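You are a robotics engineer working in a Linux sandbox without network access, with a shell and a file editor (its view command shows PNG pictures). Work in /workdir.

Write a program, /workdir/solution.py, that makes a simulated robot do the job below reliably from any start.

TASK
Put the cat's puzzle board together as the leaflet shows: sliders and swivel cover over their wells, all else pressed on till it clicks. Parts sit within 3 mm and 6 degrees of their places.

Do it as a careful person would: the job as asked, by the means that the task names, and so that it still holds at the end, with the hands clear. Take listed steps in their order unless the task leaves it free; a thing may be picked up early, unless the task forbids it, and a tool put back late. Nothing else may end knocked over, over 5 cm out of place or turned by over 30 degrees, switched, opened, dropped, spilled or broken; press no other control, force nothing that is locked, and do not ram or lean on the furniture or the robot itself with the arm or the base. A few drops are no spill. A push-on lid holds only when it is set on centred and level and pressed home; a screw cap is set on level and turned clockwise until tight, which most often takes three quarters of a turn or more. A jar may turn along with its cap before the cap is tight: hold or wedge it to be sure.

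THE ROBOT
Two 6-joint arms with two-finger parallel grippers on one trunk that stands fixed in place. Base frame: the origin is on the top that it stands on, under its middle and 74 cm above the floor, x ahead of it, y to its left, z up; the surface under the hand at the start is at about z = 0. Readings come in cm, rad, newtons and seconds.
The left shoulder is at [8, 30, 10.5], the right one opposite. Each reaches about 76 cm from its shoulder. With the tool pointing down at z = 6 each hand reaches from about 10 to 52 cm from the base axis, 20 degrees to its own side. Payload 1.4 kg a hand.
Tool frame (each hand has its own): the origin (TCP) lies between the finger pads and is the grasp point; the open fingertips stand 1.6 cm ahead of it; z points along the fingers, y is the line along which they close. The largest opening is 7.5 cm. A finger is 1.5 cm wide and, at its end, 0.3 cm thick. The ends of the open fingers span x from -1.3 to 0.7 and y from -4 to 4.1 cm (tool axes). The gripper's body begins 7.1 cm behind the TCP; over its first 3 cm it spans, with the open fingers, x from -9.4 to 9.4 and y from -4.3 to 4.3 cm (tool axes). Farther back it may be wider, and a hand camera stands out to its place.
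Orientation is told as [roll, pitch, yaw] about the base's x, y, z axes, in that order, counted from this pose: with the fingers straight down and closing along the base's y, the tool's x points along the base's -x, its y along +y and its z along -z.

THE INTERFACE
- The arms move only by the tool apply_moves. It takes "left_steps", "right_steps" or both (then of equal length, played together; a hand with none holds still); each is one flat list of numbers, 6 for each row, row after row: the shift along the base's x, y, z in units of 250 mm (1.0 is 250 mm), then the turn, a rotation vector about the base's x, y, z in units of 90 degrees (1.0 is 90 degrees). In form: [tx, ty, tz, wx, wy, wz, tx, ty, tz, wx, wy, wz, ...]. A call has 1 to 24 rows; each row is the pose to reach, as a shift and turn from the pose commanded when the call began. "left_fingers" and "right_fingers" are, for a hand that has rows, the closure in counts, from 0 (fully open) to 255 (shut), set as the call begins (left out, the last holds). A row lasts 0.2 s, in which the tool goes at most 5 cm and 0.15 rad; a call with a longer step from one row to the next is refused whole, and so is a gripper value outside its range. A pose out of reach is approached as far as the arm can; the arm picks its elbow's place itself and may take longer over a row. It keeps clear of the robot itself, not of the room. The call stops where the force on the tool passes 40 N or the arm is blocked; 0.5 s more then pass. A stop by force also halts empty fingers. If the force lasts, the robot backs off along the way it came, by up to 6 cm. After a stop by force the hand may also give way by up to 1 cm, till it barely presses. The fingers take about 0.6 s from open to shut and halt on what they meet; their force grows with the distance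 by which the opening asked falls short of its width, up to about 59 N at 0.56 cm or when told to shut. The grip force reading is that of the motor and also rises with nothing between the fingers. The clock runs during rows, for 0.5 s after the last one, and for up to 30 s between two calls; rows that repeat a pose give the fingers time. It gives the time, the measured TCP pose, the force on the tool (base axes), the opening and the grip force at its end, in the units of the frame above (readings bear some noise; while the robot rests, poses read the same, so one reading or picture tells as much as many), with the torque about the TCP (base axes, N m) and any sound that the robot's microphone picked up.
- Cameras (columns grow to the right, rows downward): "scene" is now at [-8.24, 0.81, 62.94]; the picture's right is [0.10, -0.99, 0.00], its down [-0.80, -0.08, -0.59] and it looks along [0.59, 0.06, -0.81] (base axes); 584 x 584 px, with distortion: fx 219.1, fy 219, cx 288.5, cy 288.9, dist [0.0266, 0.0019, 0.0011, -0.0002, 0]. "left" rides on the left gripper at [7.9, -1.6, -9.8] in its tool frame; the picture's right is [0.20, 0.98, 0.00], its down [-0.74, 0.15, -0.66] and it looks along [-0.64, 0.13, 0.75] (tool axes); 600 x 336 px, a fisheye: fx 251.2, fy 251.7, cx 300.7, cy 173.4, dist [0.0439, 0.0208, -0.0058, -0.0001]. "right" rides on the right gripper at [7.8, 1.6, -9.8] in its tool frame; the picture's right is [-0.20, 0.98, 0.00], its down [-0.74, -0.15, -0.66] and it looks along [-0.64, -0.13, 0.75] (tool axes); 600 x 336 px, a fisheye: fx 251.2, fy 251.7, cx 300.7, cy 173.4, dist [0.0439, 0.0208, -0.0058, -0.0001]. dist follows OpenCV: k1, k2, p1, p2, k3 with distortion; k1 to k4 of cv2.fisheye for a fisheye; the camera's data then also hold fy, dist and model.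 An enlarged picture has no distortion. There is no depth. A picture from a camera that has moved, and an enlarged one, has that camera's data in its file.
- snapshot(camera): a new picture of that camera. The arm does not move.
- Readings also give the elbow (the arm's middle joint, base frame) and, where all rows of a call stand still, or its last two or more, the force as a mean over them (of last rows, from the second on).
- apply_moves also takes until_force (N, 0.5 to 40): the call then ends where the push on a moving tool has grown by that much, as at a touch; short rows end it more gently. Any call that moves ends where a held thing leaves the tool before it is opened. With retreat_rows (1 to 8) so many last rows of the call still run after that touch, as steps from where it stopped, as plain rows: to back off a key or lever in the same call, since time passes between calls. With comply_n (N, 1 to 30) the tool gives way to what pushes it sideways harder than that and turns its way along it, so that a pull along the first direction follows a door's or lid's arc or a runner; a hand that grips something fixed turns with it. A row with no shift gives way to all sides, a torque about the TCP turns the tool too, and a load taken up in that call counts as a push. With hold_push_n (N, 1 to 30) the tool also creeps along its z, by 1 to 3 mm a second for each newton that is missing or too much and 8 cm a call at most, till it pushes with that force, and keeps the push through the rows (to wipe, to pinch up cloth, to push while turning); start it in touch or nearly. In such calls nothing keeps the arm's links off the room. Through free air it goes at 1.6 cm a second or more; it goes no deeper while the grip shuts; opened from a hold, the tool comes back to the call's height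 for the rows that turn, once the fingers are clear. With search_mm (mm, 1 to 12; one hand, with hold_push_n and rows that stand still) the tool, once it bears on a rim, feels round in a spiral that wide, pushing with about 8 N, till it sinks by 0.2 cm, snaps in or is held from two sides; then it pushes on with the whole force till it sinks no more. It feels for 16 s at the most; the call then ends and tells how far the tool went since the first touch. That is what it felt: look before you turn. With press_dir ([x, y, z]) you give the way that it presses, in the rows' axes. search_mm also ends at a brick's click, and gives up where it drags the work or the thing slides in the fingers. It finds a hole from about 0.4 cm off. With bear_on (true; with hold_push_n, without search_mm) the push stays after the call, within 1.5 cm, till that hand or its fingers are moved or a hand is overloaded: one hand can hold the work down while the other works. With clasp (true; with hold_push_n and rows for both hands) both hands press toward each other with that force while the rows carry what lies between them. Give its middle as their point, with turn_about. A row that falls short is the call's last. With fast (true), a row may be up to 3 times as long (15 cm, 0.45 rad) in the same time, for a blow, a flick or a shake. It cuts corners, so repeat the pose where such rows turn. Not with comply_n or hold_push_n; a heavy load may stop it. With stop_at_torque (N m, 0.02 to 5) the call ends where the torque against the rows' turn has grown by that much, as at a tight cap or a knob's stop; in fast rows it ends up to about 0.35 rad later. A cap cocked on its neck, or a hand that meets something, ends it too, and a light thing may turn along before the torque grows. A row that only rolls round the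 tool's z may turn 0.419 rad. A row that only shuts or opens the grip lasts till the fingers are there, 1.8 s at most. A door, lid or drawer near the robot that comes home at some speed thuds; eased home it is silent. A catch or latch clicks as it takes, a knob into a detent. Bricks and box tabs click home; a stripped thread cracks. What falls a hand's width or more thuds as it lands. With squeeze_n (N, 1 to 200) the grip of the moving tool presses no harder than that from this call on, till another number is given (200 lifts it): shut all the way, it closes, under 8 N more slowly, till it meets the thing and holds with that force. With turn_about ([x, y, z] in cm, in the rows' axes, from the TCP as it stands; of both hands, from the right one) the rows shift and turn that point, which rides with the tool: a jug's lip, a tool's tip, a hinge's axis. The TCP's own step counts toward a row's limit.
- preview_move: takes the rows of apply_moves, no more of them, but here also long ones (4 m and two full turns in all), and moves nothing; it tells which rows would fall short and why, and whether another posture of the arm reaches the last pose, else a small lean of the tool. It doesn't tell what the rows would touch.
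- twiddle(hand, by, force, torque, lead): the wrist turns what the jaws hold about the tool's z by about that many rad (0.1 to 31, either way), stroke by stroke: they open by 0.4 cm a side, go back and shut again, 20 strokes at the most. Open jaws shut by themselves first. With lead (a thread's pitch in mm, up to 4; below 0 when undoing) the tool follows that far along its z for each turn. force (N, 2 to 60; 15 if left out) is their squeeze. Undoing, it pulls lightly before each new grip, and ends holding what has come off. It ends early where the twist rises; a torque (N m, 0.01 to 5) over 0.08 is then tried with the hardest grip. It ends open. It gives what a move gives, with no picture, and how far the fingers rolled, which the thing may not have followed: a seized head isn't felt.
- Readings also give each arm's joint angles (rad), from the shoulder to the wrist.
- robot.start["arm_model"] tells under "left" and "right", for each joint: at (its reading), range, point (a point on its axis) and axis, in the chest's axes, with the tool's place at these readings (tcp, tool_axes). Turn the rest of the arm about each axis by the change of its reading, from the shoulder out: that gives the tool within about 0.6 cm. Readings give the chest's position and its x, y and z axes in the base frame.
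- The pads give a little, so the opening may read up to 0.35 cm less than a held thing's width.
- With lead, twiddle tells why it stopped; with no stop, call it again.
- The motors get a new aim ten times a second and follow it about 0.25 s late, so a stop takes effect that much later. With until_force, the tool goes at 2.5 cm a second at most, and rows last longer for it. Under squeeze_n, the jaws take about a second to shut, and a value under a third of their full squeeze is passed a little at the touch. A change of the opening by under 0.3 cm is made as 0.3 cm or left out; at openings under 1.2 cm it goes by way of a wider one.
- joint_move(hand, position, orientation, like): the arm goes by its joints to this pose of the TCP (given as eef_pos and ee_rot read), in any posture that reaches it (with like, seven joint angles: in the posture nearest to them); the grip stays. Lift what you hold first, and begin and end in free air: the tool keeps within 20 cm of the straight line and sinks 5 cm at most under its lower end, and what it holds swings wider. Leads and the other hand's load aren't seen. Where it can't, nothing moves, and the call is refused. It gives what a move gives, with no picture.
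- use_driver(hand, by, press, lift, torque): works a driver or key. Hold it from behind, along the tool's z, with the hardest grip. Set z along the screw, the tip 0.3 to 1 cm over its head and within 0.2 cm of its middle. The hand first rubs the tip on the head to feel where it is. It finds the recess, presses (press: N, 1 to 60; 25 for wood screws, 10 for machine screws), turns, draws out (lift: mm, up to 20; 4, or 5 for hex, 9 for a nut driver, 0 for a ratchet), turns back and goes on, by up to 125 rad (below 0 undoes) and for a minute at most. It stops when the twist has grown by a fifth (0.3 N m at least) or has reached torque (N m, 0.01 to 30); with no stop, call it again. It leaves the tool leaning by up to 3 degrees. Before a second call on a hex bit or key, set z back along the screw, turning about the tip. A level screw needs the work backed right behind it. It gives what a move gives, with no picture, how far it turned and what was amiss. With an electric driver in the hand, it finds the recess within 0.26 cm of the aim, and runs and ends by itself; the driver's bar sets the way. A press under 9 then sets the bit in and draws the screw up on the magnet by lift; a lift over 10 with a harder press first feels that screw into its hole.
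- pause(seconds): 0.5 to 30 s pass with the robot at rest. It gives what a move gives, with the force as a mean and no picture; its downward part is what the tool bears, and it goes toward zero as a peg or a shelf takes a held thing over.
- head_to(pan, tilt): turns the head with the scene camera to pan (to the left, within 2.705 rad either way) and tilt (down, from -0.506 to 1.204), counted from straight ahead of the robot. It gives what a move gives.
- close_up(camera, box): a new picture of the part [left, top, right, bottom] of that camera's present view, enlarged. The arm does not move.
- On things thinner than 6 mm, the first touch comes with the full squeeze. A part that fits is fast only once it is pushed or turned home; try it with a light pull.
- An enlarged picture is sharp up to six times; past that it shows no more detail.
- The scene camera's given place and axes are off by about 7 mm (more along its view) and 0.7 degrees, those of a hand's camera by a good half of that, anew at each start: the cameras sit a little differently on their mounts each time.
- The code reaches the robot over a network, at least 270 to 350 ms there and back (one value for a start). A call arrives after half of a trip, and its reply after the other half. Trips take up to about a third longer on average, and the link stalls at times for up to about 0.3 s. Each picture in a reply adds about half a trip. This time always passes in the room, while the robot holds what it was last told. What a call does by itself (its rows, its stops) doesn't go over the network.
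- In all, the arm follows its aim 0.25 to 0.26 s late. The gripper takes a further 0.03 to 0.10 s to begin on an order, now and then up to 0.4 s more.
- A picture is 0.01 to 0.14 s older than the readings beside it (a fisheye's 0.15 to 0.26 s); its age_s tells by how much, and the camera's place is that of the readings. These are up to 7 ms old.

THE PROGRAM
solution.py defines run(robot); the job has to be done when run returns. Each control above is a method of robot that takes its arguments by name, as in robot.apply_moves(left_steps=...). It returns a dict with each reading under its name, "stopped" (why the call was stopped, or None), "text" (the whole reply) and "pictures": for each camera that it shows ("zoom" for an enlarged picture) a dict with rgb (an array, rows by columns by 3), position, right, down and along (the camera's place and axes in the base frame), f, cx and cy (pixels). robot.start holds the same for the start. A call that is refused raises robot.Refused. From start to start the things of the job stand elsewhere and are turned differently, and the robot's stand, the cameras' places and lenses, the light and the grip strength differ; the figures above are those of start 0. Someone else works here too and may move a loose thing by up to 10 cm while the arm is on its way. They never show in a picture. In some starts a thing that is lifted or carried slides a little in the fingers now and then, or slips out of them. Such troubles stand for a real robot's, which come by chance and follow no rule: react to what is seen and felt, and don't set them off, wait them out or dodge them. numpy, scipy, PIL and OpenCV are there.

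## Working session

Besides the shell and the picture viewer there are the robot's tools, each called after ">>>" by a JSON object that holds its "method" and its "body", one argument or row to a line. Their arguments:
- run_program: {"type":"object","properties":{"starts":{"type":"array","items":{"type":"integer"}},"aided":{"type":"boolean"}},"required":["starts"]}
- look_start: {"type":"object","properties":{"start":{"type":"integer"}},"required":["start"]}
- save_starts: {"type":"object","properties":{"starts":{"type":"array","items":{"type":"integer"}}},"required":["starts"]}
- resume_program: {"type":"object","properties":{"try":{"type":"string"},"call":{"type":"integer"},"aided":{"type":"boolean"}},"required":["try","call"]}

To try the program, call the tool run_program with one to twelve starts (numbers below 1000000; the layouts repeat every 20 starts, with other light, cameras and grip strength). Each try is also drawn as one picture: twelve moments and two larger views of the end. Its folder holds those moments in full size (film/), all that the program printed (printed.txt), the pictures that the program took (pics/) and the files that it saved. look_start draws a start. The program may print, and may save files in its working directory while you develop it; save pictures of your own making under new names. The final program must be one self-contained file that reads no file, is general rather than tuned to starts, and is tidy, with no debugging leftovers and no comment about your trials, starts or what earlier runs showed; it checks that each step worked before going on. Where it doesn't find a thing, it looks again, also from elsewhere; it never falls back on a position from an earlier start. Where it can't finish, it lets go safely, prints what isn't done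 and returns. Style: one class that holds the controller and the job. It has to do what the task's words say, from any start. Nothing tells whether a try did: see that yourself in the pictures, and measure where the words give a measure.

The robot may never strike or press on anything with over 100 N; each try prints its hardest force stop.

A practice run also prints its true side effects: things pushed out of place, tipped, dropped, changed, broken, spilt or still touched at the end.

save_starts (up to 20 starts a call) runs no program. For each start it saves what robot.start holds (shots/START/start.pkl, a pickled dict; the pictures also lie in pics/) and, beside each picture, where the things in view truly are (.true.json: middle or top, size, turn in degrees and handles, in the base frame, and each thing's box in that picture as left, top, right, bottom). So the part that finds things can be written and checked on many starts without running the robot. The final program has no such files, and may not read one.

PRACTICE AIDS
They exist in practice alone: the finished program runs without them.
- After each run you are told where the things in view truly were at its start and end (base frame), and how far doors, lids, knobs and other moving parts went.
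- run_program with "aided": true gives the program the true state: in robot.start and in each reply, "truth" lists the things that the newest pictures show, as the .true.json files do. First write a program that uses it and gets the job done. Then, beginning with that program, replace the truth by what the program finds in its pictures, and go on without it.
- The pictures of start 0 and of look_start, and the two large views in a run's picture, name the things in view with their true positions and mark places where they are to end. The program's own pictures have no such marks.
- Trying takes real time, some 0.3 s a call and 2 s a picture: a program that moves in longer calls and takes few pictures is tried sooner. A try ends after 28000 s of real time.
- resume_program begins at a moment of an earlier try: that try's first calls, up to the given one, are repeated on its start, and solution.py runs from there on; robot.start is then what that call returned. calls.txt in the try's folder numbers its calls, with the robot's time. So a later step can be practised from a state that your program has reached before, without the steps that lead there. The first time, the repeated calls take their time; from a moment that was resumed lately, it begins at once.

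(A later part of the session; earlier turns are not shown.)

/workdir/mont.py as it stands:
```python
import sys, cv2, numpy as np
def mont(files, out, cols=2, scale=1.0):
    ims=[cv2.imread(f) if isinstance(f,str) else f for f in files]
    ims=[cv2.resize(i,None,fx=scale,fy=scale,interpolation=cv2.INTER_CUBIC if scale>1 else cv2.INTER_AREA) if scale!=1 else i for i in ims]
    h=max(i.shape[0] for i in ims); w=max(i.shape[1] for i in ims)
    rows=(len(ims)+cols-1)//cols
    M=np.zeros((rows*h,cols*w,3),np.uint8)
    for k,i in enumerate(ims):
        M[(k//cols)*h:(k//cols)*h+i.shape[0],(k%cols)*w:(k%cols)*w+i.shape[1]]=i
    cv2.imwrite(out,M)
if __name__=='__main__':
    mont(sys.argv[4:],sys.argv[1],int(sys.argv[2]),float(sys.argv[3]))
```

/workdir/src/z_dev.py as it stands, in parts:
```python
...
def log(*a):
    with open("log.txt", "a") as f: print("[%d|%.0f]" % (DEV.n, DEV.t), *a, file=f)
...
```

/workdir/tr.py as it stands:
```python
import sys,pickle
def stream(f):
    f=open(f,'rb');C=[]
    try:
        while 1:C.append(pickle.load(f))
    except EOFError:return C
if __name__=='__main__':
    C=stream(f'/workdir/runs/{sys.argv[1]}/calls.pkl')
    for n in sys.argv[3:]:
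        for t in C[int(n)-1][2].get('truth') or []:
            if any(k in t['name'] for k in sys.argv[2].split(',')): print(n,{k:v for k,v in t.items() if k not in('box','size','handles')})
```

>>> {"method": "run_program", "body": {
  "starts": [0,1,6,9],
  "aided": true
}}

```text
start 0: the program ran to its end; ended at 1074 s after 565 calls; force stops 2, the hardest at 55 N; side effects: none; picture: runs/016_start0/film.png
truly, at the start (base frame, cm): cat puzzle base middle [27.6, 8.8, 2.0], turned -90.0 degrees; green slider middle [36.3, -15.2, 2.3], turned 124.0 degrees; green slider middle [21.5, -24.7, 2.2], turned -24.0 degrees; yellow swivel cover middle [31.5, -28.0, 2.3], turned -90.0 degrees; teal treat pot middle [22.2, 39.8, 3.0], turned -148.0 degrees; yellow treat pot middle [47.0, 46.1, 2.9], turned -52.0 degrees; orange treat pot middle [38.2, 31.3, 2.5], turned 75.0 degrees; purple peg middle [33.1, 46.0, 1.7], turned -34.0 degrees; purple peg middle [42.8, 39.1, 1.7], turned -94.0 degrees; purple peg middle [34.3, 38.1, 1.7], turned -12.0 degrees; red stop block middle [45.5, -16.5, 1.9], turned -136.0 degrees; blue tunnel middle [45.9, -30.3, 3.5], turned 71.0 degrees; black pin cap middle [23.6, -33.3, 1.8], turned -69.0 degrees; slider board middle [34.0, -23.5, 0.4], turned -90.0 degrees; treat pot board middle [34.0, 37.5, 0.4], turned -90.0 degrees; cat puzzle leaflet middle [60.5, 13.0, 13.3], turned -95.0 degrees
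truly, at the end (base frame, cm): cat puzzle base middle [27.6, 8.8, 2.0], turned -90.0 degrees; green slider middle [20.8, 21.6, 3.3], turned 180.0 degrees; green slider middle [20.7, 15.5, 3.3], turned -90.0 degrees; yellow swivel cover middle [20.4, -2.0, 3.3], turned -90.0 degrees; teal treat pot middle [34.8, 21.3, 4.8], turned 168.0 degrees; yellow treat pot middle [34.8, 14.3, 4.2], turned -107.0 degrees; orange treat pot middle [34.8, 7.3, 3.5], turned 47.0 degrees; purple peg middle [27.9, 3.8, 4.4], turned 19.0 degrees; purple peg middle [27.9, 17.9, 4.5], turned 14.0 degrees; purple peg middle [27.9, 10.8, 4.4], turned 47.0 degrees; red stop block middle [20.8, 9.6, 2.9], turned -89.0 degrees; blue tunnel middle [32.8, -3.0, 4.5], turned 91.0 degrees; black pin cap middle [20.4, -5.0, 4.0], turned 5.0 degrees; treat pot board middle [34.0, 37.5, 0.4], turned -90.0 degrees
setback the slider isn't down in its seat
the puzzle board is together

start 1: the program ran to its end; ended at 1345 s after 651 calls; force stops 0; side effects: none; picture: runs/016_start1/film.png
truly, at the start (base frame, cm): cat puzzle base middle [28.8, 8.3, 2.0], turned -91.0 degrees; green slider middle [46.6, -14.7, 2.3], turned 167.0 degrees; green slider middle [37.6, -19.5, 2.3], turned -18.0 degrees; yellow swivel cover middle [36.4, -31.7, 2.3], turned 135.0 degrees; teal treat pot middle [11.4, 43.3, 2.3], turned 15.0 degrees; yellow treat pot middle [36.1, 39.1, 3.2], turned -168.0 degrees; orange treat pot middle [45.7, 27.4, 2.3], turned -86.0 degrees; purple peg middle [50.4, 42.1, 0.9], turned 158.0 degrees; purple peg middle [30.2, 46.1, 1.8], turned -19.0 degrees; red stop block middle [46.9, -26.6, 1.9], turned 101.0 degrees; blue tunnel middle [24.1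, -34.1, 3.2], turned 134.0 degrees; black pin cap middle [21.3, -24.8, 1.0], turned 89.0 degrees; slider board middle [36.3, -23.8, 0.4], turned -90.0 degrees; treat pot board middle [34.0, 37.5, 0.4], turned -90.0 degrees; cat puzzle leaflet middle [61.1, 7.5, 13.3], turned -90.0 degrees
truly, at the end (base frame, cm): cat puzzle base middle [28.8, 8.3, 2.0], turned -91.0 degrees; green slider middle [22.0, 15.2, 3.3], turned 179.0 degrees; green slider middle [22.1, 21.2, 3.3], turned 0.0 degrees; yellow swivel cover middle [21.4, -2.5, 3.3], turned -91.0 degrees; teal treat pot middle [36.1, 20.7, 4.8], turned -86.0 degrees; yellow treat pot middle [36.0, 13.7, 4.2], turned 154.0 degrees; orange treat pot middle [35.9, 6.7, 3.5], turned -120.0 degrees; purple peg middle [29.1, 10.5, 4.5], turned 68.0 degrees; purple peg middle [29.3, 17.3, 4.4], turned 87.0 degrees; purple peg middle [14.3, 33.3, 1.0], turned -152.0 degrees; red stop block middle [22.0, 9.2, 2.9], turned 179.0 degrees; blue tunnel middle [33.8, -3.5, 4.5], turned 89.0 degrees; black pin cap middle [21.4, -5.4, 4.0], turned 132.0 degrees; treat pot board middle [34.0, 37.5, 0.4], turned -90.0 degrees
setback the tunnel slipped out
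setback the fingers are held up above the peg
setback the peg slipped out
setback the fingers are held up above the peg
setback the fingers are held up above the peg
setback the fingers are held up above the peg
setback the fingers are held up above the peg
setback the fingers are held up above the peg
setback the fingers are held up above the peg
setback the fingers are held up above the peg
not done: peg

start 6: the program ran to its end; ended at 1513 s after 728 calls; force stops 0; side effects: none; picture: runs/016_start6/film.png
truly, at the start (base frame, cm): cat puzzle base middle [34.9, 3.2, 2.0], turned -90.0 degrees; green slider middle [40.3, -27.8, 2.3], turned 180.0 degrees; green slider middle [33.9, -29.0, 2.3], turned -173.0 degrees; yellow swivel cover middle [27.6, -39.6, 2.1], turned -78.0 degrees; teal treat pot middle [36.6, 31.4, 3.0], turned 163.0 degrees; yellow treat pot middle [25.7, 32.8, 2.9], turned 5.0 degrees; orange treat pot middle [50.2, 42.0, 2.5], turned 76.0 degrees; purple peg middle [46.4, 29.9, 1.7], turned -83.0 degrees; purple peg middle [40.9, 38.3, 1.7], turned 1.0 degrees; purple peg middle [34.1, 38.0, 1.7], turned 102.0 degrees; red stop block middle [51.3, -17.7, 1.7], turned 140.0 degrees; blue tunnel middle [37.2, -38.7, 3.1], turned 102.0 degrees; black pin cap middle [25.8, -30.6, 1.0], turned 82.0 degrees; treat pot board middle [39.0, 32.5, 0.4], turned -90.0 degrees; slider board middle [39.0, -28.5, 0.4], turned -90.0 degrees; cat puzzle leaflet middle [66.5, 1.4, 13.3], turned -87.0 degrees
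truly, at the end (base frame, cm): cat puzzle base middle [34.9, 3.2, 2.0], turned -90.0 degrees; green slider middle [28.0, 9.9, 3.3], turned -180.0 degrees; green slider middle [28.1, 15.8, 3.3], turned -91.0 degrees; yellow swivel cover middle [27.7, -7.7, 3.3], turned -91.0 degrees; teal treat pot middle [42.1, 15.7, 4.8], turned -115.0 degrees; yellow treat pot middle [42.1, 8.7, 4.2], turned -105.0 degrees; orange treat pot middle [42.1, 1.7, 3.5], turned 9.0 degrees; purple peg middle [35.3, -1.8, 4.4], turned 30.0 degrees; purple peg middle [35.3, 5.2, 4.4], turned 19.0 degrees; purple peg middle [35.3, 12.2, 4.4], turned 15.0 degrees; red stop block middle [28.1, 4.0, 2.9], turned 180.0 degrees; blue tunnel middle [40.1, -8.6, 4.5], turned 90.0 degrees; black pin cap middle [27.7, -10.6, 4.0], turned 42.0 degrees
setback the right hand doesn't find the base
setback the right hand doesn't find the base
setback the right hand doesn't find the base
setback the right hand doesn't find the base
setback the swivel cover isn't where it was
the puzzle board is together

start 9: the program ran to its end; ended at 780 s after 386 calls; force stops 0; side effects: none; picture: runs/016_start9/film.png
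truly, at the start (base frame, cm): cat puzzle base middle [37.3, 6.7, 2.0], turned -95.0 degrees; green slider middle [28.0, -24.1, 2.3], turned -107.0 degrees; green slider middle [38.5, -17.5, 2.3], turned -90.0 degrees; yellow swivel cover middle [36.5, -28.0, 2.3], turned -90.0 degrees; teal treat pot middle [37.8, 36.6, 3.0], turned -40.0 degrees; yellow treat pot middle [25.8, 36.6, 2.9], turned -145.0 degrees; orange treat pot middle [47.0, 32.5, 2.5], turned -90.0 degrees; purple peg middle [54.7, 37.0, 1.0], turned -176.0 degrees; purple peg middle [35.0, 46.4, 1.7], turned -17.0 degrees; purple peg middle [42.9, 46.2, 1.7], turned 174.0 degrees; red stop block middle [44.6, -19.8, 1.9], turned 167.0 degrees; blue tunnel middle [51.7, -28.2, 3.1], turned -5.0 degrees; black pin cap middle [41.1, -35.5, 1.0], turned 180.0 degrees; slider board middle [39.0, -23.5, 0.4], turned -90.0 degrees; treat pot board middle [39.0, 37.5, 0.4], turned -90.0 degrees; cat puzzle leaflet middle [66.3, -2.1, 13.3], turned -89.0 degrees
truly, at the end (base frame, cm): cat puzzle base middle [37.3, 6.7, 2.0], turned -95.0 degrees; green slider middle [31.0, 13.9, 3.3], turned -95.0 degrees; green slider middle [31.5, 19.9, 3.3], turned -95.0 degrees; yellow swivel cover middle [29.3, -3.6, 3.3], turned -95.0 degrees; teal treat pot middle [37.8, 36.6, 3.0], turned -40.0 degrees; yellow treat pot middle [25.8, 36.6, 2.9], turned -145.0 degrees; orange treat pot middle [47.0, 32.5, 2.5], turned -90.0 degrees; purple peg middle [54.7, 37.0, 1.0], turned -176.0 degrees; purple peg middle [35.0, 46.4, 1.7], turned -17.0 degrees; purple peg middle [42.9, 46.2, 1.7], turned 174.0 degrees; red stop block middle [30.5, 8.0, 2.9], turned -95.0 degrees; blue tunnel middle [51.6, -28.2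, 3.1], turned -5.0 degrees; black pin cap middle [39.6, -29.1, 1.8], turned 147.0 degrees
setback the slider isn't down in its seat
setback the fingers are held up above the pin cap
setback the fingers are held up above the pin cap
not done: pin cap, tunnel, teal pot, yellow pot, orange pot, peg, peg, peg
```

```bash
cd /workdir; cat > sb <<'EOF'
#!/bin/bash
# ./sb RUN -> overview: plans, setbacks, done
grep "plan \|SETBACK\|DONE\|Traceback\|Error" runs/$1/log.txt | sed 's/np.float64//g; s/  */ /g; s/\[ /[/g; s/array//' | cut -c1-${W:-125}
EOF
chmod +x sb; for s in 1 9; do echo == $s; ./sb 016_start$s; done
```

```text
== 1
[19|59] plan slider direct 0.2 best 0.2 1 pick 0.0 (0.0 0.0) lean 9 None
[62|141] DONE slider
[68|160] plan slider direct 0.2 best 0.2 1 pick 0.1 (0.1 0.0) lean 10 None
[104|212] DONE slider
[108|224] plan stop block direct 0.8 best 0.8 1 pick 0.0 (0.0 0.7) lean 10 None
[134|262] DONE stop block
[138|274] plan swivel cover direct 0.1 best 0.1 1 pick 0.0 (0.0 0.0) lean 1 None
[162|308] DONE swivel cover
[168|326] plan pin cap direct 0.4 best 0.4 1 pick 0.4 (0.4 0.0) lean 1 None
[200|374] DONE pin cap
[204|385] plan tunnel direct 0.2 best 0.2 1 pick 0.1 (0.1 0.1) lean 8 None
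[212|407] SETBACK the tunnel slipped out
[224|443] plan tunnel direct 0.2 best 0.2 1 pick 0.1 (0.1 0.1) lean 7 None
[250|487] DONE tunnel
[264|533] plan teal pot direct inf best 4.8 0 pick 0.4 (0.0 0.0) lean 28 (([28., 35., 1.]), (1.0))
[282|576] plan teal pot direct 0.0 best 0.0 0 pick 0.0 (0.0 0.0) lean 0 None
[307|611] DONE teal pot
[311|624] plan yellow pot direct 0.0 best 0.0 0 pick 0.0 (0.0 0.0) lean 0 None
[337|664] DONE yellow pot
[341|677] plan orange pot direct 0.7 best 0.7 0 pick 0.3 (0.1 0.0) lean 15 None
[366|714] DONE orange pot
[373|736] plan peg direct inf best 9.3 0 pick 1.0 (0.9 0.0) lean 15 (([43., 39., 2.]), (-0.1))
[379|755] SETBACK the fingers are held up above the peg
[389|777] plan peg direct inf best 9.1 0 pick 0.7 (0.6 0.0) lean 5 (([32., 44., 2.]), (-0.1))
[407|818] plan peg direct 9.3 best 5.3 0 pick 1.7 (0.5 0.0) lean 47 (([18., 45., 0.]), (1.0))
[413|834] SETBACK the peg slipped out
[423|856] plan peg direct 8.2 best 5.3 0 pick 1.6 (0.5 0.0) lean 45 (([18., 45., 0.]), (1.0))
[441|898] plan peg direct 0.0 best 0.0 0 pick 0.0 (0.0 0.0) lean 1 None
[467|935] DONE peg
[472|949] plan peg direct inf best 9.0 0 pick 0.6 (0.6 0.0) lean 4 (([32., 44., 2.]), (-0.1))
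[489|987] plan peg direct 10.1 best 5.3 0 pick 1.7 (0.5 0.0) lean 47 (([18., 45., 0.]), (1.0))
[507|1029] plan peg direct 0.0 best 0.0 0 pick 0.0 (0.0 0.0) lean 0 None
[543|1088] DONE peg
[549|1104] plan peg direct inf best 12.6 0 pick 1.1 (4.1 0.0) lean 22 (([28., 44., 2.]), (-0.1))
[553|1114] SETBACK the fingers are held up above the peg
[563|1131] plan peg direct inf best 15.9 0 pick 1.4 (7.1 0.0) lean 23 (([28., 44., 2.]), (-0.1))
[567|1141] SETBACK the fingers are held up above the peg
[579|1168] plan peg direct inf best 19.5 0 pick 1.3 (10.3 0.0) lean 37 (([28., 42., 2.]), (-0.1))
[585|1186] SETBACK the fingers are held up above the peg
[597|1214] plan peg direct inf best 22.8 0 pick 1.0 (14.4 0.0) lean 15 (([28., 44., 2.]), (-0.1))
[601|1224] SETBACK the fingers are held up above the peg
[611|1241] plan peg direct inf best 26.1 0 pick 1.1 (17.6 0.0) lean 23 (([28., 44., 2.]), (-0.1))
[615|1252] SETBACK the fingers are held up above the peg
[627|1279] plan peg direct inf best 29.4 0 pick 1.4 (20.6 0.0) lean 23 (([32., 44., 2.]), (-0.1))
[633|1301] SETBACK the fingers are held up above the peg
[645|1330] plan peg direct inf best 33.0 0 pick 1.3 (23.8 0.0) lean 37 (([28., 35., 2.]), (-0.1))
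[649|1339] SETBACK the fingers are held up above the peg
== 9
[19|57] plan slider direct 0.2 best 0.2 1 pick 0.1 (0.0 0.0) lean 10 None
[42|90] SETBACK the slider isn't down in its seat
[75|174] DONE slider
[81|196] plan slider direct 0.2 best 0.2 1 pick 0.0 (0.0 0.0) lean 10 None
[116|247] DONE slider
[120|258] plan stop block direct 0.9 best 0.9 1 pick 0.1 (0.0 0.8) lean 10 None
[155|312] DONE stop block
[159|325] plan swivel cover direct 0.0 best 0.0 1 pick 0.0 (0.0 0.0) lean 0 None
[182|360] DONE swivel cover
[186|371] plan pin cap direct 8.3 best 6.0 1 pick 1.6 (0.6 0.0) lean 43 (([34., -25., 1.]), (1.0))
[191|383] SETBACK the fingers are held up above the pin cap
[201|414] plan pin cap direct 12.6 best 9.5 1 pick 2.6 (2.6 0.0) lean 1 (([39., -30., 2.]), (0.0))
[218|450] plan pin cap direct 3.6 best 3.6 1 pick 1.7 (0.5 0.0) lean 45 None
[223|462] SETBACK the fingers are held up above the pin cap
[233|493] plan pin cap direct 8.4 best 7.4 1 pick 0.5 (0.5 0.0) lean 0 (([39., -30., 2.]), (0.0))
[250|525] plan pin cap direct 8.4 best 7.4 1 pick 0.5 (0.5 0.0) lean 0 (([39., -30., 2.]), (0.0))
[269|561] plan pin cap direct 8.3 best 7.4 1 pick 0.5 (0.5 0.0) lean 2 (([39., -30., 2.]), (0.0))
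[286|594] plan pin cap direct 8.5 best 7.4 1 pick 0.5 (0.5 0.0) lean 1 (([39., -30., 2.]), (0.0))
[303|625] plan pin cap direct 8.5 best 7.4 1 pick 0.5 (0.5 0.0) lean 1 (([39., -30., 2.]), (0.0))
[320|656] plan pin cap direct 8.5 best 7.4 1 pick 0.5 (0.5 0.0) lean 1 (([39., -30., 2.]), (0.0))
[337|687] plan pin cap direct 8.5 best 7.4 1 pick 0.5 (0.5 0.0) lean 1 (([39., -30., 2.]), (0.0))
[354|719] plan pin cap direct 8.5 best 7.4 1 pick 0.5 (0.5 0.0) lean 1 (([39., -30., 2.]), (0.0))
[371|749] plan pin cap direct 8.3 best 7.4 1 pick 0.5 (0.5 0.0) lean 1 (([39., -30., 2.]), (0.0))
```

View /workdir/runs/016_start0/film.png

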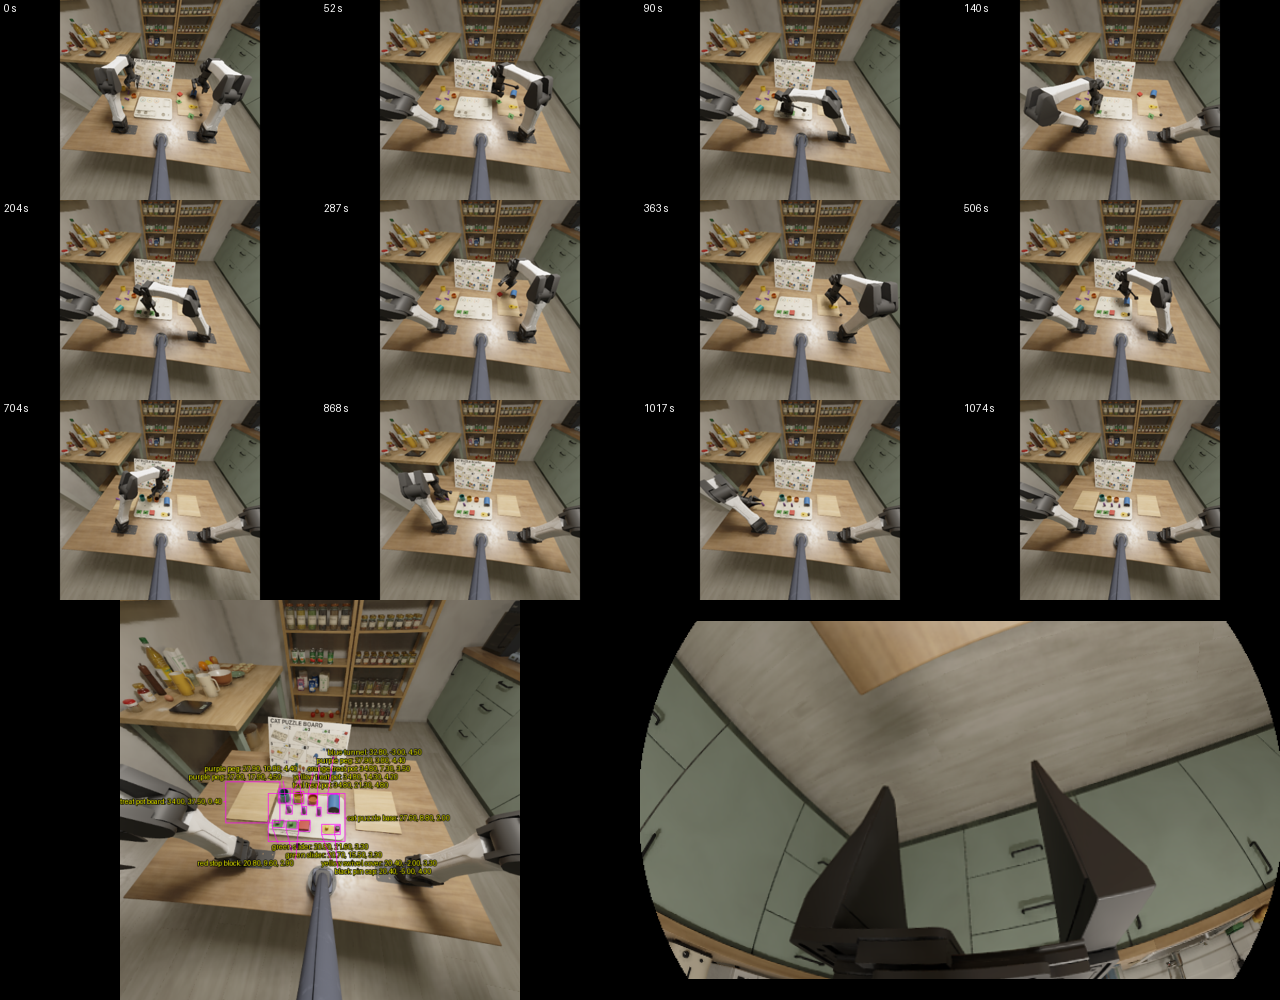

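```bash
cd /workdir; echo A0; ./lg 016_start0 20 75 | grep -v "^ " | cut -c1-150 | head -60; echo A9;  ./lg 016_start9 34 60 | cut -c1-150| head -40
```

```text
A0
[21|66] locate right green match 1.00 share 1.00 surprise [0.4 3.8 -0.6] mm [-0.2 -0. 0.4] deg
[22|70] at grasp [0.7 -0.3 15.7] mm [0.1 0.3 0.1] deg None [-1.8, -0.9, -0.8]
[23|71] at grasp [0.9 1.2 0.5] mm [0.3 -0.2 0.2] deg None [-0.1, 0.1, 1.2]
[24|73] gripped slider 1.45
[26|74] locate right green match 0.98 share 0.74 surprise [0.2 0.8 -0.1] mm [0.3 -0.5 0.2] deg
[28|79] locate right white match 0.99 share 0.49 surprise [-2.1 0.6 0.7] mm [0.2 0.1 0.1] deg
[29|79] hold m0.98 [0.2 0.1 -0.2] mm [0. 0.3 0.1] deg
[29|79] off [2. -0. 33.6] mm [-0.1 -0.4 -0.4] deg in base [-0.86 -6.61 4.86]
[31|81] locate right white match 0.99 share 0.46 surprise [-0.5 0.7 0.8] mm [0.1 0.1 0. ] deg
[32|81] hold m0.98 [-0.4 -0.2 0.5] mm [-0.2 0.2 0.1] deg
[32|81] off [0.6 -1.1 17.7] mm [-0.5 0.2 -0.1] deg in base [-0.75 -6.74 3.26]
[34|84] locate right white match 0.99 share 0.44 surprise [-1.2 0.8 0.5] mm [0.1 0.1 0.1] deg
[35|84] hold m0.92 [-0.1 -0. 0.2] mm [0. -0. -0.] deg
[35|84] off [0.8 0.4 10.5] mm [-0.2 0.2 0.2] deg in base [-0.9 -6.71 2.55]
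[36|87] lowered [0.2 0.7 -0.4] mm [0.2 -0.2 0.2] deg [2.7, 3.2, 2.3]
[37|87] locate right white match 0.97 share 0.43 surprise [-1. 0.5 0.3] mm [0. 0. 0.1] deg
[38|87] hold m0.96 [-0. -0.1 0.1] mm [0.2 -0.1 -0.1] deg
[38|87] off [-0.4 0.2 -0. ] mm [0.5 -0.4 0.3] deg in base [-0.86 -6.85 1.5 ]
[41|92] locate right white match 0.98 share 0.57 surprise [-0.2 0.2 0.4] mm [0.1 0. 0.1] deg
[42|92] askew m1.00 [0.6 -0.9 0.7] mm [0. 0.3 0.2] deg level m0.98
[42|92] measure slider m0.98 [0.2 -0.8 0.2] mm [0.1 0.3 0.1] deg
[42|92] approach [1.22 2.26]
[46|107] locate left dark match 1.00 share 0.28 surprise [3.6 -2.1 -2.4] mm [-0.2 0.1 -0.2] deg
[46|107] locate left dark match 1.00 share 0.30 surprise [0.1 0. -0.1] mm [-0.1 0. -0.1] deg
[46|107] locate left white match 1.00 share 0.65 surprise [3.5 -6.5 -0. ] mm [-0.6 -0.7 -3.5] deg
[48|111] locate left dark match 0.91 share 0.30 surprise [0. 0. -0.3] mm [0. 0. 0.1] deg
[48|111] locate left white match 0.99 share 0.51 surprise [-0.8 1.1 -1.4] mm [0.4 0.2 0. ] deg
[50|118] locate left white match 0.97 share 0.57 surprise [1.3 -2.5 0.9] mm [-0.5 0. -0.3] deg
[50|118] errors left [-0.4 0.2 0.1 0. -1.1 0.4 0.6 0.4 0.2 0.4 -0.3 1.6 -0.1 -0.3 -1.3 0.5 0.8 0.1]
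[52|123] locate left white match 0.99 share 0.78 surprise [0.7 -1.7 0.2] mm [-0. -0. 0.1] deg
[55|128] slid [1.6 -1.4 -1.2] mm [-0.2 -0.1 0.2] deg [1.6, -1.9, 0.7]
[56|130] slid [0.5 0.7 -0.4] mm [-0.2 -0.2 0.2] deg [1.6, -2.1, 0.5]
[57|133] slid [0.5 -1.4 0.2] mm [0.1 0.3 -0.2] deg [1.6, -2.3, 0.3]
[58|136] slid [-0.7 0.8 0.6] mm [0. 0. 0.] deg [2.0, -2.1, 0.2]
[61|139] locate left white match 1.00 share 0.86 surprise [-1.5 -0.2 -0.5] mm [0.1 0.1 -0.1] deg
[62|139] askew m0.98 [-0.4 1.3 0.2] mm [1.5 -0.5 -0.4] deg level m0.99
[62|139] measure slider m0.99 [-0.4 0.9 0.2] mm [0.3 -0.3 -0.3] deg
[62|139] DONE slider
[70|167] sag 0.05 [21.21 -24.51 2.2 ] err [0.2 -0.1 0. ] true tilt 17
[70|167] plan slider direct 0.4 best 0.4 1 pick 0.3 (0.0 0.0) lean 15 None
[73|177] locate right green match 0.93 share 1.00 surprise [0.6 0.2 0.2] mm [1.3 -0.3 0.1] deg
[74|180] at grasp [2.4 0.1 15.4] mm [-0.1 -0.2 0.1] deg None [-0.6, 0.8, 1.1]
[75|182] at grasp [-0.4 -0.1 0.5] mm [-0.4 0.2 0.1] deg None [-0.3, -1.5, -2.0]
A9
[34|82] locate right white match 0.99 share 0.76 surprise [-1.2 1.5 0.5] mm [0.2 -0. 0.1] deg
[35|82] hold m1.00 [-0. -0. 0.] mm [0. -0. 0.] deg
[35|82] off [0.7 0.2 14.5] mm [0. 0.1 -0. ] deg in base [-0.88 -6.73 2.95]
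[36|85] lowered [0.2 0.9 0.3] mm [0.2 -0.3 -0.1] deg [4.1, 6.6, 5.2]
[37|85] locate right white match 0.97 share 0.73 surprise [-0.9 1. 0.1] mm [0.1 0. 0. ] deg
[38|85] hold m0.83 [-0.1 0.1 0.1] mm [0.1 -0. 0.2] deg
[38|85] locate right green match 0.85 share 0.65 surprise [0.9 0.2 -0.3] mm [-0. -1.7 -1.1] deg
[38|85] locate right green match 0.84 share 0.64 surprise [0.6 0.3 -0.5] mm [0. -0.5 -0.3] deg
[38|85] off [0.2 1.2 0.3] mm [0.2 -0.4 -0.3] deg in base [-0.97 -6.8 1.53]
[41|90] locate right white match 1.00 share 0.84 surprise [-0.3 0.7 0.2] mm [0.1 0. 0. ] deg
[42|90] askew m0.98 [-0.5 -0.3 2.4] mm [4.6 -2.8 -1.9] deg level m0.81
[42|90] measure slider m0.98 [-0.5 -0.3 2.4] mm [4.6 -2.8 -1.9] deg
[42|90] SETBACK the slider isn't down in its seat
[47|102] base match 1.00 [-0. 0. 0.] mm [0. -0. 0.] deg
 slider [29.3 6.6 4.3] tilt 107 m0.81 sh1.00 sc0.78 ld0.03 [0.95] err [-0.2 -0. 1. ] true tilt 0 
 teal pot [37.4 35.1 3.2] tilt 89 m1.00 sh0.21 sc1.03 ld1.03 [1.51, 1.48] err [0.5 0. 0.2] true tilt 89 
 peg [54.1 35.1 1.1] tilt 94 m0.91 sh1.00 sc0.76 ld0.06 [0.9, 0.76, 0.94] err [0.3 -0.4 0.1] true tilt 94 
 orange pot [46.6 30.9 2.4] tilt 1 m0.99 sh1.00 sc1.06 ld0.31 [1.31, 1.28, 1.3] err [0.6 -0.1 -0.1] true tilt 0
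 teal pot [37.4 35.1 3.1] tilt 90 m0.99 sh1.00 sc1.16 ld0.36 [1.48, 1.48] err [0.6 0.1 0.1] true tilt 89 
 peg [54.1 35.1 1.1] tilt 94 m0.79 sh1.00 sc0.72 ld0.04 [0.77, 0.9, 0.76] err [0.3 -0.3 0.1] true tilt 94 
 peg [34.6 44.8 1.8] tilt 95 m0.90 sh1.00 sc0.80 ld0.17 [0.94] err [0.6 -0.1 0.1] true tilt 94 
 peg [42.6 44.6 1.8] tilt 95 m0.79 sh1.00 sc0.75 ld0.10 [0.88, 0.87] err [0.6 -0.1 0.1] true tilt 95 
 orange pot [46.6 30.9 2.4] tilt 1 m0.96 sh1.00 sc1.05 ld0.30 [1.28, 1.29, 1.28] err [0.6 -0. -0.1] true tilt 0 
 yellow pot [25.4 35.4 2.9] tilt 17 m0.99 sh1.00 sc1.04 ld0.40 [1.27, 1.27] err [0.6 0.3 -0. ] true tilt 17
 slider [26.8 -25.5 2.2] tilt 2 m0.77 sh1.00 sc0.99 ld0.27 [1.18, 1.21] err [-0.2 0.1 -0.1] true tilt 0 
 tunnel [50.5 -30.2 2.9] tilt 9 m1.00 sh1.00 sc1.17 ld0.39 [1.48, 1.48] err [-0.2 -0.5 -0.2] true tilt 9 
 stop block [43.3 -21.7 1.7] tilt 1 m0.98 sh1.00 sc1.22 ld1.22 [1.5, 1.56, 1.56] err [-0.4 -0.3 -0.2] true tilt 0 
 swivel cover [35.1 -29.8 2.3] tilt 0 m1.00 sh1.00 sc1.12 ld1.12 [1.29, 1.49, 1.29] err [-0.4 -0.3 0. ] true tilt 0 
 pin cap [39.6 -37.2 0.9] tilt 90 m0.74 sh1.00 sc0.86 ld0.04 [1.06, 1.05] err [-0.5 -0.2 -0.1] true tilt 90
[52|126] locate left dark match 1.00 share 0.24 surprise [2.3 -4.7 1.6] mm [-0.2 0.2 -0. ] deg
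[52|126] locate left dark match 1.00 share 0.31 surprise [0. -0.1 -0. ] mm [0. 0.1 -0. ] deg
[52|126] locate left white match 0.98 share 0.57 surprise [5.8 13.3 -1.7] mm [-2.1 2.3 3.2] deg
[54|131] locate left dark match 0.99 share 0.31 surprise [0.1 -0. -0.3] mm [-0. 0. 0.] deg
[54|131] locate left white match 0.98 share 0.47 surprise [3.2 -1.1 2. ] mm [0.2 0. 0.1] deg
[56|137] locate left white match 0.99 share 0.53 surprise [-1. 0. -0.4] mm [0.1 0.1 -0.2] deg
[56|137] errors left [-1.1 -2.1 0. 0.6 -0.8 -0.4 -0.6 -0.2 0.2 -0.5 1.5 -1.5 1. -0.9 -0.6 0.2 0.1 0.6]
 slider [29.7 6.7 3.5] tilt 1 m0.97 sh0.99 sc0.96 ld0.16 [1.16, 1.13] err [0.2 0.1 0.2] true tilt 0
 slider [29.6 6.6 4.1] tilt 2 m0.85 sh1.00 sc0.94 ld0.57 [1.13, 1.12, 1.15] err [0. 0. 0.8] true tilt 0 
 pin cap [24.3 8.9 2.9] tilt 85 m0.61 sh1.00 sc0.69 ld0.20 [0.91] err [-15.8 45.9 1.9] true tilt 90 
 pin cap [24.6 11.5 2.9] tilt 85 m0.57 sh1.00 sc0.65 ld0.22 [0.83] err [-15.5 48.5 1.9] true tilt 90
```

```bash
cd /workdir; ./sb 016_start0 | head -8; ./lg 016_start0 85 100 | grep -v "^ " | cut -c1-150 | head -30; python3 tr.py 016_start9 slider 38 42 47 | cut -c1-150;  python3 rv.py 3 0.7 016_start9:38,41,42
```

```text
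[19|60] plan slider direct 0.2 best 0.2 1 pick 0.0 (0.0 0.0) lean 10 None
[62|139] DONE slider
[70|167] plan slider direct 0.4 best 0.4 1 pick 0.3 (0.0 0.0) lean 15 None
[94|204] SETBACK the slider isn't down in its seat
[120|267] DONE slider
[126|287] plan stop block direct 0.9 best 0.9 1 pick 0.1 (0.1 0.7) lean 9 None
[160|340] DONE stop block
[164|352] plan swivel cover direct 0.0 best 0.0 1 pick 0.0 (0.0 0.0) lean 1 None
[86|195] locate right white match 0.97 share 0.71 surprise [0.9 -0.3 0.2] mm [0. -0.1 -0.1] deg
[87|195] hold m0.99 [-0. -0. 0.] mm [0. -0. 0.] deg
[87|195] off [0. -0.7 11.7] mm [-0.3 0.2 -0.1] deg in base [-0.77 -6.79 2.67]
[88|199] lowered [0.1 0.8 -0.5] mm [0.1 -0. -0.1] deg [1.7, 4.6, 4.6]
[89|199] locate right white match 0.99 share 0.67 surprise [-0. 0.3 -0.1] mm [-0. -0.1 0. ] deg
[90|199] hold m0.81 [0.1 0.1 -0.2] mm [-0. -0.3 -0.1] deg
[90|199] locate right green match 0.89 share 0.63 surprise [1.6 0.3 0. ] mm [-0.1 -4.4 -1.9] deg
[90|199] locate right green match 0.89 share 0.63 surprise [1.6 0.3 0. ] mm [-0.1 -4.4 -1.9] deg
[90|199] off [0.1 0.4 0.5] mm [0.5 -0.3 -0.1] deg in base [-0.87 -6.8 1.55]
[93|204] locate right white match 0.98 share 0.76 surprise [-0.5 0.3 -0.2] mm [-0. -0.1 0. ] deg
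[94|204] askew m0.97 [0.5 -0.6 3.1] mm [4.3 -3.4 -2.1] deg level m0.77
[94|204] measure slider m0.97 [0.5 -0.6 3.1] mm [4.3 -3.4 -2.1] deg
[94|204] SETBACK the slider isn't down in its seat
[99|215] base match 1.00 [0. -0.1 0. ] mm [0. 0. 0.] deg
38 {'name': 'green slider', 'centre': [28.0, -24.1, 2.3], 'yaw': -107.0, 'tilt': 0, 'foot_top_z': [0.8, 3.8]}
38 {'name': 'green slider', 'centre': [30.5, 8.1, 3.3], 'yaw': -95.0, 'tilt': 0, 'foot_top_z': [1.8, 4.8]}
38 {'name': 'slider board', 'centre': [39.0, -23.5, 0.4], 'yaw': -90.0, 'tilt': 0, 'foot_top_z': [0.0, 0.8]}
42 {'name': 'green slider', 'centre': [28.0, -24.1, 2.3], 'yaw': -107.0, 'tilt': 0, 'foot_top_z': [0.8, 3.8]}
42 {'name': 'green slider', 'centre': [30.5, 8.1, 3.3], 'yaw': -95.0, 'tilt': 0, 'foot_top_z': [1.8, 4.8]}
42 {'name': 'slider board', 'centre': [39.0, -23.5, 0.4], 'yaw': -90.0, 'tilt': 0, 'foot_top_z': [0.0, 0.8]}
47 {'name': 'green slider', 'centre': [28.0, -24.1, 2.3], 'yaw': -107.0, 'tilt': 0, 'foot_top_z': [0.8, 3.8]}
47 {'name': 'green slider', 'centre': [30.5, 8.1, 3.3], 'yaw': -95.0, 'tilt': 0, 'foot_top_z': [1.8, 4.8]}
```

View /workdir/v/a.png

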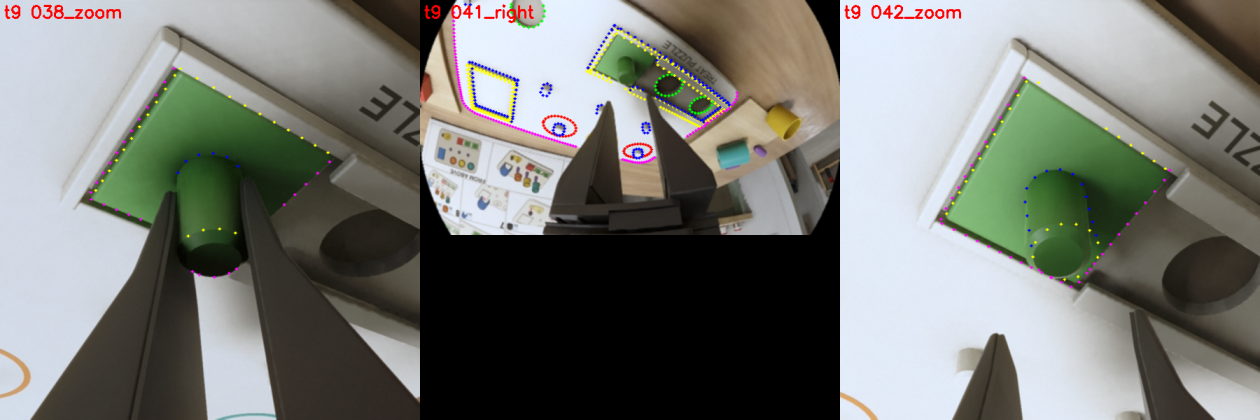

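```bash
cd /workdir; cat src/c_vis.py
```

```text
# ---------------------------------------------------------------- pictures

# Typical white-balanced colours of the parts, from shaded to lit, and of what lies around them.
PALETTE = {
    "green": [(58, 94, 33), (98, 119, 63), (136, 186, 113), (149, 198, 123)],
    "teal": [(11, 40, 35), (48, 64, 49), (65, 136, 129), (104, 160, 151)],
    "blue": [(35, 37, 48), (82, 89, 118), (72, 107, 158), (112, 168, 245)],
    "purple": [(25, 10, 23), (73, 47, 63), (129, 92, 144), (156, 123, 160)],
    "red": [(135, 55, 39), (192, 87, 74), (171, 104, 78)],
    "orange": [(97, 31, 3), (136, 59, 17), (159, 86, 30), (227, 145, 68)],
    "yellow": [(87, 63, 17), (110, 74, 6), (161, 133, 35), (170, 148, 64), (279, 257, 145), (266, 250, 166)],
    "other": [(39, 28, 16), (50, 43, 35), (77, 72, 72), (33, 24, 11), (33, 24, 29), (72, 52, 31), (144, 111, 87),
              (180, 144, 120), (182, 144, 120), (196, 157, 132), (215, 175, 154), (226, 184, 160), (230, 183, 160),
              (248, 210, 189), (255, 210, 189), (301, 262, 241), (322, 290, 272)],
}
COLOURS = [colour for colour in PALETTE if colour != "other"]


def tint(rgb):
    r, g, b = np.moveaxis(np.log(np.asarray(rgb, np.float32) + 8), -1, 0)
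    return np.stack([9 * (r - g), 6 * (b - g), r + g + b], -1)


def colour_table():
    """For each colour, the chance that a pixel shows it, by the square roots of its values."""
    levels = np.arange(64) ** 2 / 15.5
    tints = tint(np.stack(np.meshgrid(levels, levels, levels, indexing="ij"), -1))
    near = np.array([np.logaddexp.reduce([-np.sum((tints - t) ** 2, -1) for t in tint(shades)])
                     for shades in PALETTE.values()])
    return dict(zip(PALETTE, np.exp(near - np.logaddexp.reduce(near))))


CHANCE = colour_table()


def chance(rgb, colour):
    cell = np.int32(np.sqrt(np.clip(rgb, 0, 255) * 15.5) + 0.5)
    return CHANCE[colour][cell[..., 0], cell[..., 1], cell[..., 2]]


def likeness(rgb, colour):
    """How strongly white-balanced pixels show a colour; about 1 on a thing of that colour."""
    r, g, b = np.moveaxis(np.asarray(rgb, np.float32) + 4, -1, 0)
    if colour == "white":
        return 1 - 2.5 * np.abs(np.log(r / b))
    if colour == "wood":
        return 1 + 12 * np.log(g / r ** 0.6 / b ** 0.4) + 1.5 * np.log(g / 180)
    if colour == "dark":
        return 0.8 * np.log(220 / (r + 2 * np.maximum(r - b, 0) + np.abs(g - r)))
    if colour == "black":
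        return 0.6 * np.log(220 / (np.maximum(r, g) + np.abs(r - b) + 8))
    gloom = np.clip((45 - np.maximum(np.maximum(r, g), b)) / 30, 0, 0.6)
    return np.maximum(chance(rgb, colour), gloom)


def view_of(picture, gain=1.0):
    """A picture, white-balanced by a gain, with its camera's lens and pose."""
    u, _, v = np.linalg.svd(np.column_stack([picture[axis] for axis in ("right", "down", "along")]))
    return Record(image=cv2.GaussianBlur(np.float32(picture["rgb"] * gain), (0, 0), 0.7),
                  T=pose(u @ v, picture["position"]), f=np.array([picture["f"], picture.get("fy", picture["f"])]),
                  centre=np.array([picture["cx"], picture["cy"]]), dist=picture.get("dist"), model=picture.get("model"))


def project(view, C):
    """Pixels of points given in the camera's frame."""
    if view.model == "fisheye":
        r = np.hypot(C[..., 0], C[..., 1]) + 1e-9
        t = np.arctan2(r, C[..., 2])
        xy = C[..., :2] * (t * np.polyval([*view.dist[::-1], 1], np.minimum(t, 1.6) ** 2) / r)[..., None]
    else:
        xy = C[..., :2] / np.maximum(C[..., 2:], 0.1)
        if view.model:
            k1, k2, p1, p2, k3 = view.dist
            x, y = xy[..., 0], xy[..., 1]
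            r = x * x + y * y
            gain = 1 + r * (k1 + r * (k2 + r * k3))
            xy = np.stack([x * gain + 2 * p1 * x * y + p2 * (r + 2 * x * x),
                           y * gain + 2 * p2 * x * y + p1 * (r + 2 * y * y)], -1)
    return xy * view.f + view.centre


def pixels(view, points):
    return project(view, apply(inv(view.T), points))


def sample(image, uv):
    flat = np.float32(uv).reshape(-1, 2)
    grid = np.resize(flat, (-(-len(flat) // 1024) or 1, 1024, 2))
    values = cv2.remap(image, grid, None, cv2.INTER_LINEAR, borderMode=cv2.BORDER_REPLICATE)
    return values.reshape(-1, *image.shape[2:])[:len(flat)].reshape(uv.shape[:-1] + image.shape[2:])


def in_sight(view, points, others, border=4):
    """Which points lie in the picture, with none of the others (solid, pose, margin) before them."""
    C = apply(inv(view.T), points)
    uv = project(view, C)
    ok = (uv > border).all(1) & (uv < np.array(view.image.shape[1::-1]) - 1 - border).all(1)
    ok &= C[:, 2] > 0.45 * np.linalg.norm(C, axis=1)
    for shape, T, margin in others:
        back = inv(T)
        ok[ok] = ~blocked(shape, (back @ view.T)[:3, 3], apply(back, points[ok]), margin)
    return ok


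def trace(view, shape, T, others, count):
    """The edges of a solid as the view shows them: pixels, normals and rates of change with the pose."""
    eye = (inv(T) @ view.T)[:3, 3]
    edge = contour(shape, eye, min(12 * shape.radius / count, 0.45))
    W = apply(T, edge.P)
    ok = in_sight(view, W, others)
    W, R = W[ok], T[:3, :3]
    uv = pixels(view, W)
    rate = np.stack([pixels(view, W + 0.01 * axis) - uv for axis in np.eye(3)], -1) / 0.01
    along = unit(np.einsum("nij,nj->ni", rate, edge.along[ok] @ R.T))
    out = np.einsum("nij,nj->ni", rate, edge.out[ok] @ R.T)
    normal = along[:, ::-1] * [1, -1]
    scale = np.sum(normal * out, 1)
    return Record(P=edge.P[ok], kind=edge.kind[ok], uv=uv, along=along, scale=np.abs(scale),
                  normal=normal * np.sign(scale)[:, None], share=ok.mean() if len(ok) else 0.0,
                  rate=np.concatenate([rate, np.cross((W - T[:3, 3])[:, None], rate)], -1),
                  source=[s[ok] for s in edge.source])


def find_edges(view, edge, colour, reach):
    """For each traced point, the offset along its normal (pixels) and the strength of the edge there."""
    steps = np.arange(-int(2 * reach.max()) - 8, int(2 * reach.max()) + 9) / 2
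    line = edge.uv[:, None] + steps[:, None] * edge.normal[:, None]
    sideways = np.linspace(-1, 1, 5) * np.clip(np.median(edge.scale) / 16, 1, 4.5)
    rgb = np.mean([sample(view.image, line + k * edge.along[:, None]) for k in sideways], 0)

    def beside(a, n):
        return np.roll(a, -n, 1), np.roll(a, n, 1)

    level = rgb.mean(2) + 12
    outer, inner = beside(rgb, 1)
    slope = np.linalg.norm(outer - inner, axis=2)
    sharp = np.maximum(slope - 0.6 * np.minimum(*beside(slope, 6)) - 0.4, 0) / level
    strength = np.tanh(4 * sharp)
    face = np.tanh(12 * np.maximum(sharp - np.median(slope) / level, 0))
    outer, inner = beside(likeness(rgb, colour), 4)
    rim = np.maximum(np.tanh(3 * (inner - outer)) * np.clip(3 * inner, 0, 1),
                     0.4 * np.clip(1.7 - 1.7 * np.maximum(outer, outer - inner + 0.3), 0, 1)) * np.tanh(12 * sharp)
    outer, inner = beside(level, 3)
    dark = strength * np.tanh(8 * (outer / inner - 1))
    ink = np.minimum(rgb[..., 0], rgb[..., 2])
    half = int(np.clip(0.2 * np.median(edge.scale), 3, 7))
    outer, inner = beside(ink, half)
    valley = outer + inner - 2 * ink
    ring = np.tanh(8 * (np.minimum(outer, inner) - ink) / level)
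    kind = edge.kind[:, None]
    peak = np.where(kind == RING, valley, slope)
    score = np.choose(kind, [rim, ring, face, dark, dark, -dark, strength])
    after, before = beside(peak, 1)
    score = score * ((peak >= after) & (peak >= before) & (np.abs(steps) <= reach[:, None]))
    best = np.arange(len(score)), np.argmax(score * np.exp(-0.7 * (steps / reach[:, None]) ** 2), 1)
    bend = np.minimum(before[best] - 2 * peak[best] + after[best], -1e-6)
    return steps[best[1]] + np.clip((before[best] - after[best]) / bend / 4, -0.3, 0.3), score[best]


def grain(view):
    """The view's sharp edges, as vectors at twice the angle of their normals."""
    level = cv2.GaussianBlur(np.log(view.image + 12), (0, 0), 1)
    slope = np.sum((cv2.Sobel(level, -1, 1, 0) + 1j * cv2.Sobel(level, -1, 0, 1)) ** 2, 2) / 64
    size = np.sqrt(np.abs(slope))
    field = slope / (size ** 2 + 1e-9) * np.tanh(120 * np.maximum(size - cv2.GaussianBlur(size, (0, 0), 2.5), 0))
    soft = 0.033 * view.f[0] / view.T[2, 3]
    return np.hypot(1, soft / 1.2) * cv2.GaussianBlur(np.float32(np.dstack([field.real, field.imag])), (0, 0), soft)


def align(view, shape, T, others, reach):
    """Shifts a solid across the view onto the picture's grain; gives how well they agree, and the pose."""
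    edge = trace(view, shape, T, others, 80)
    across = np.arange(-reach, reach + 0.01, 0.08)
    tries = np.stack(np.meshgrid(across, across), -1).reshape(-1, 2) @ view.T[:3, :2].T
    normal = (edge.normal @ [1, 1j]) ** 2
    found = sample(view.grain, edge.uv + np.einsum("nij,kj->kni", edge.rate[..., :3], tries))
    score = np.einsum("knj,nj->k", found, np.c_[normal.real, normal.imag]) / np.sqrt(60 * len(normal) + 1)
    return score.max() / np.sqrt(edge.share + 0.05), shift(tries[score.argmax()]) @ T


def rough_fit(view, shape, T, cov, others, rounds=5):
    """A random search, narrowed round by round, for the pose whose outline has the right colours."""
    rng = np.random.default_rng(0)
    like = np.clip(likeness(view.image, shape.colour), -0.5, 1)
    grey = np.log(view.image.mean(2) + 10)
    ink = np.log(view.image.max(2) + 10) - np.log(view.image.min(2) + 10)
    ink = np.clip(8 * (ink - cv2.blur(ink, (13, 13))), 0, 1) * (grey > 4.2)
    start, wide = T, np.linalg.inv(cov)
    for _ in range(rounds):
        edge = trace(view, shape, T, others, 90)
        use = edge.kind <= HOLE
        if use.sum() < 8:
            break
        kind, normal = edge.kind[use], edge.normal[use]
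        tries = rng.multivariate_normal(np.zeros(6), cov, 700)
        slide = np.einsum("nij,kj->kni", edge.rate[use], tries)
        gap = np.clip(0.5 * slide.std(0).mean(), 1.5, np.clip(0.5 * np.median(edge.scale), 2, 30))
        uv = edge.uv[use] + slide
        score = np.zeros(uv.shape[:2])
        for which, image, gain in ((RIM, like, 2), (HOLE, -grey, 4)):
            soft, k = cv2.GaussianBlur(image, (0, 0), gap / 2), kind == which
            score[:, k] = np.tanh(gain * (sample(soft, uv[:, k] - gap * normal[k])
                                          - sample(soft, uv[:, k] + gap * normal[k])))
        score[:, kind == RING] = 4 * sample(cv2.GaussianBlur(ink, (0, 0), gap / 2), uv[:, kind == RING])
        off = tries + twist_to(start, T)
        total = score.mean(1) - 0.004 * np.einsum("ki,ij,kj->k", off, wide, off)
        best = tries[np.argsort(-total)[:35]]
        T, cov = moved(T, best.mean(0)), 1.3 * np.cov(best.T) + 0.03 * cov
    return T


def fit(view, shape, prior, cov, others=(), start=None, reach=0.4, count=200):
    """Fits a solid's pose to the view's edges, given a prior pose and its covariance.

    The result holds the pose T, its covariance, the part of its edges that is in sight (share)
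    and the part of these that the picture bears out (match).
    """
    T = prior if start is None else start
    held = np.linalg.inv(cov)
    result = Record(T=T, cov=cov, match=0.0, share=0.0)
    for stage, narrow in enumerate((1, 0.7, 0.45, 0.3, 0.2, 0.12, 0.12)):
        edge = trace(view, shape, T, others, count)
        firm = edge.kind <= HOLE
        if firm.sum() < 8:
            return result
        window = np.clip(reach * narrow * edge.scale, 2.0, 45)
        window[~firm] = np.minimum(window, np.maximum(1.5, 0.1 * edge.scale))[~firm]
        offset, strength = find_edges(view, edge, shape.colour, window)
        weight = strength * (strength > 0.15) * np.where(firm, 1, 0.5 * (stage > 1))
        noise = np.hypot(0.3, 0.012 * edge.scale)
        weight *= min(1, 10 * shape.radius / firm.sum()) / noise ** 2
        J = np.einsum("ni,nij->nj", edge.normal, edge.rate)
        off, step = twist_to(prior, T), np.zeros(6)
        for _ in range(6):
            miss = offset - J @ step
            w = weight / (1 + (miss / np.maximum(1.5 * noise, 0.25 * window)) ** 2) ** 2
            info = J.T @ (J * w[:, None])
            step = np.linalg.solve(info + held, J.T @ (w * offset) - held @ off)
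        T = moved(T, step)
        good = (np.abs(offset - J @ step) < 3 * noise) * np.clip(strength / 0.3, 0, 1)
        result = Record(T=T, cov=np.linalg.inv(info + held), share=edge.share, match=good[firm].mean())
        result.dbg = (edge.uv, firm, good, strength)  #D
    return result
```

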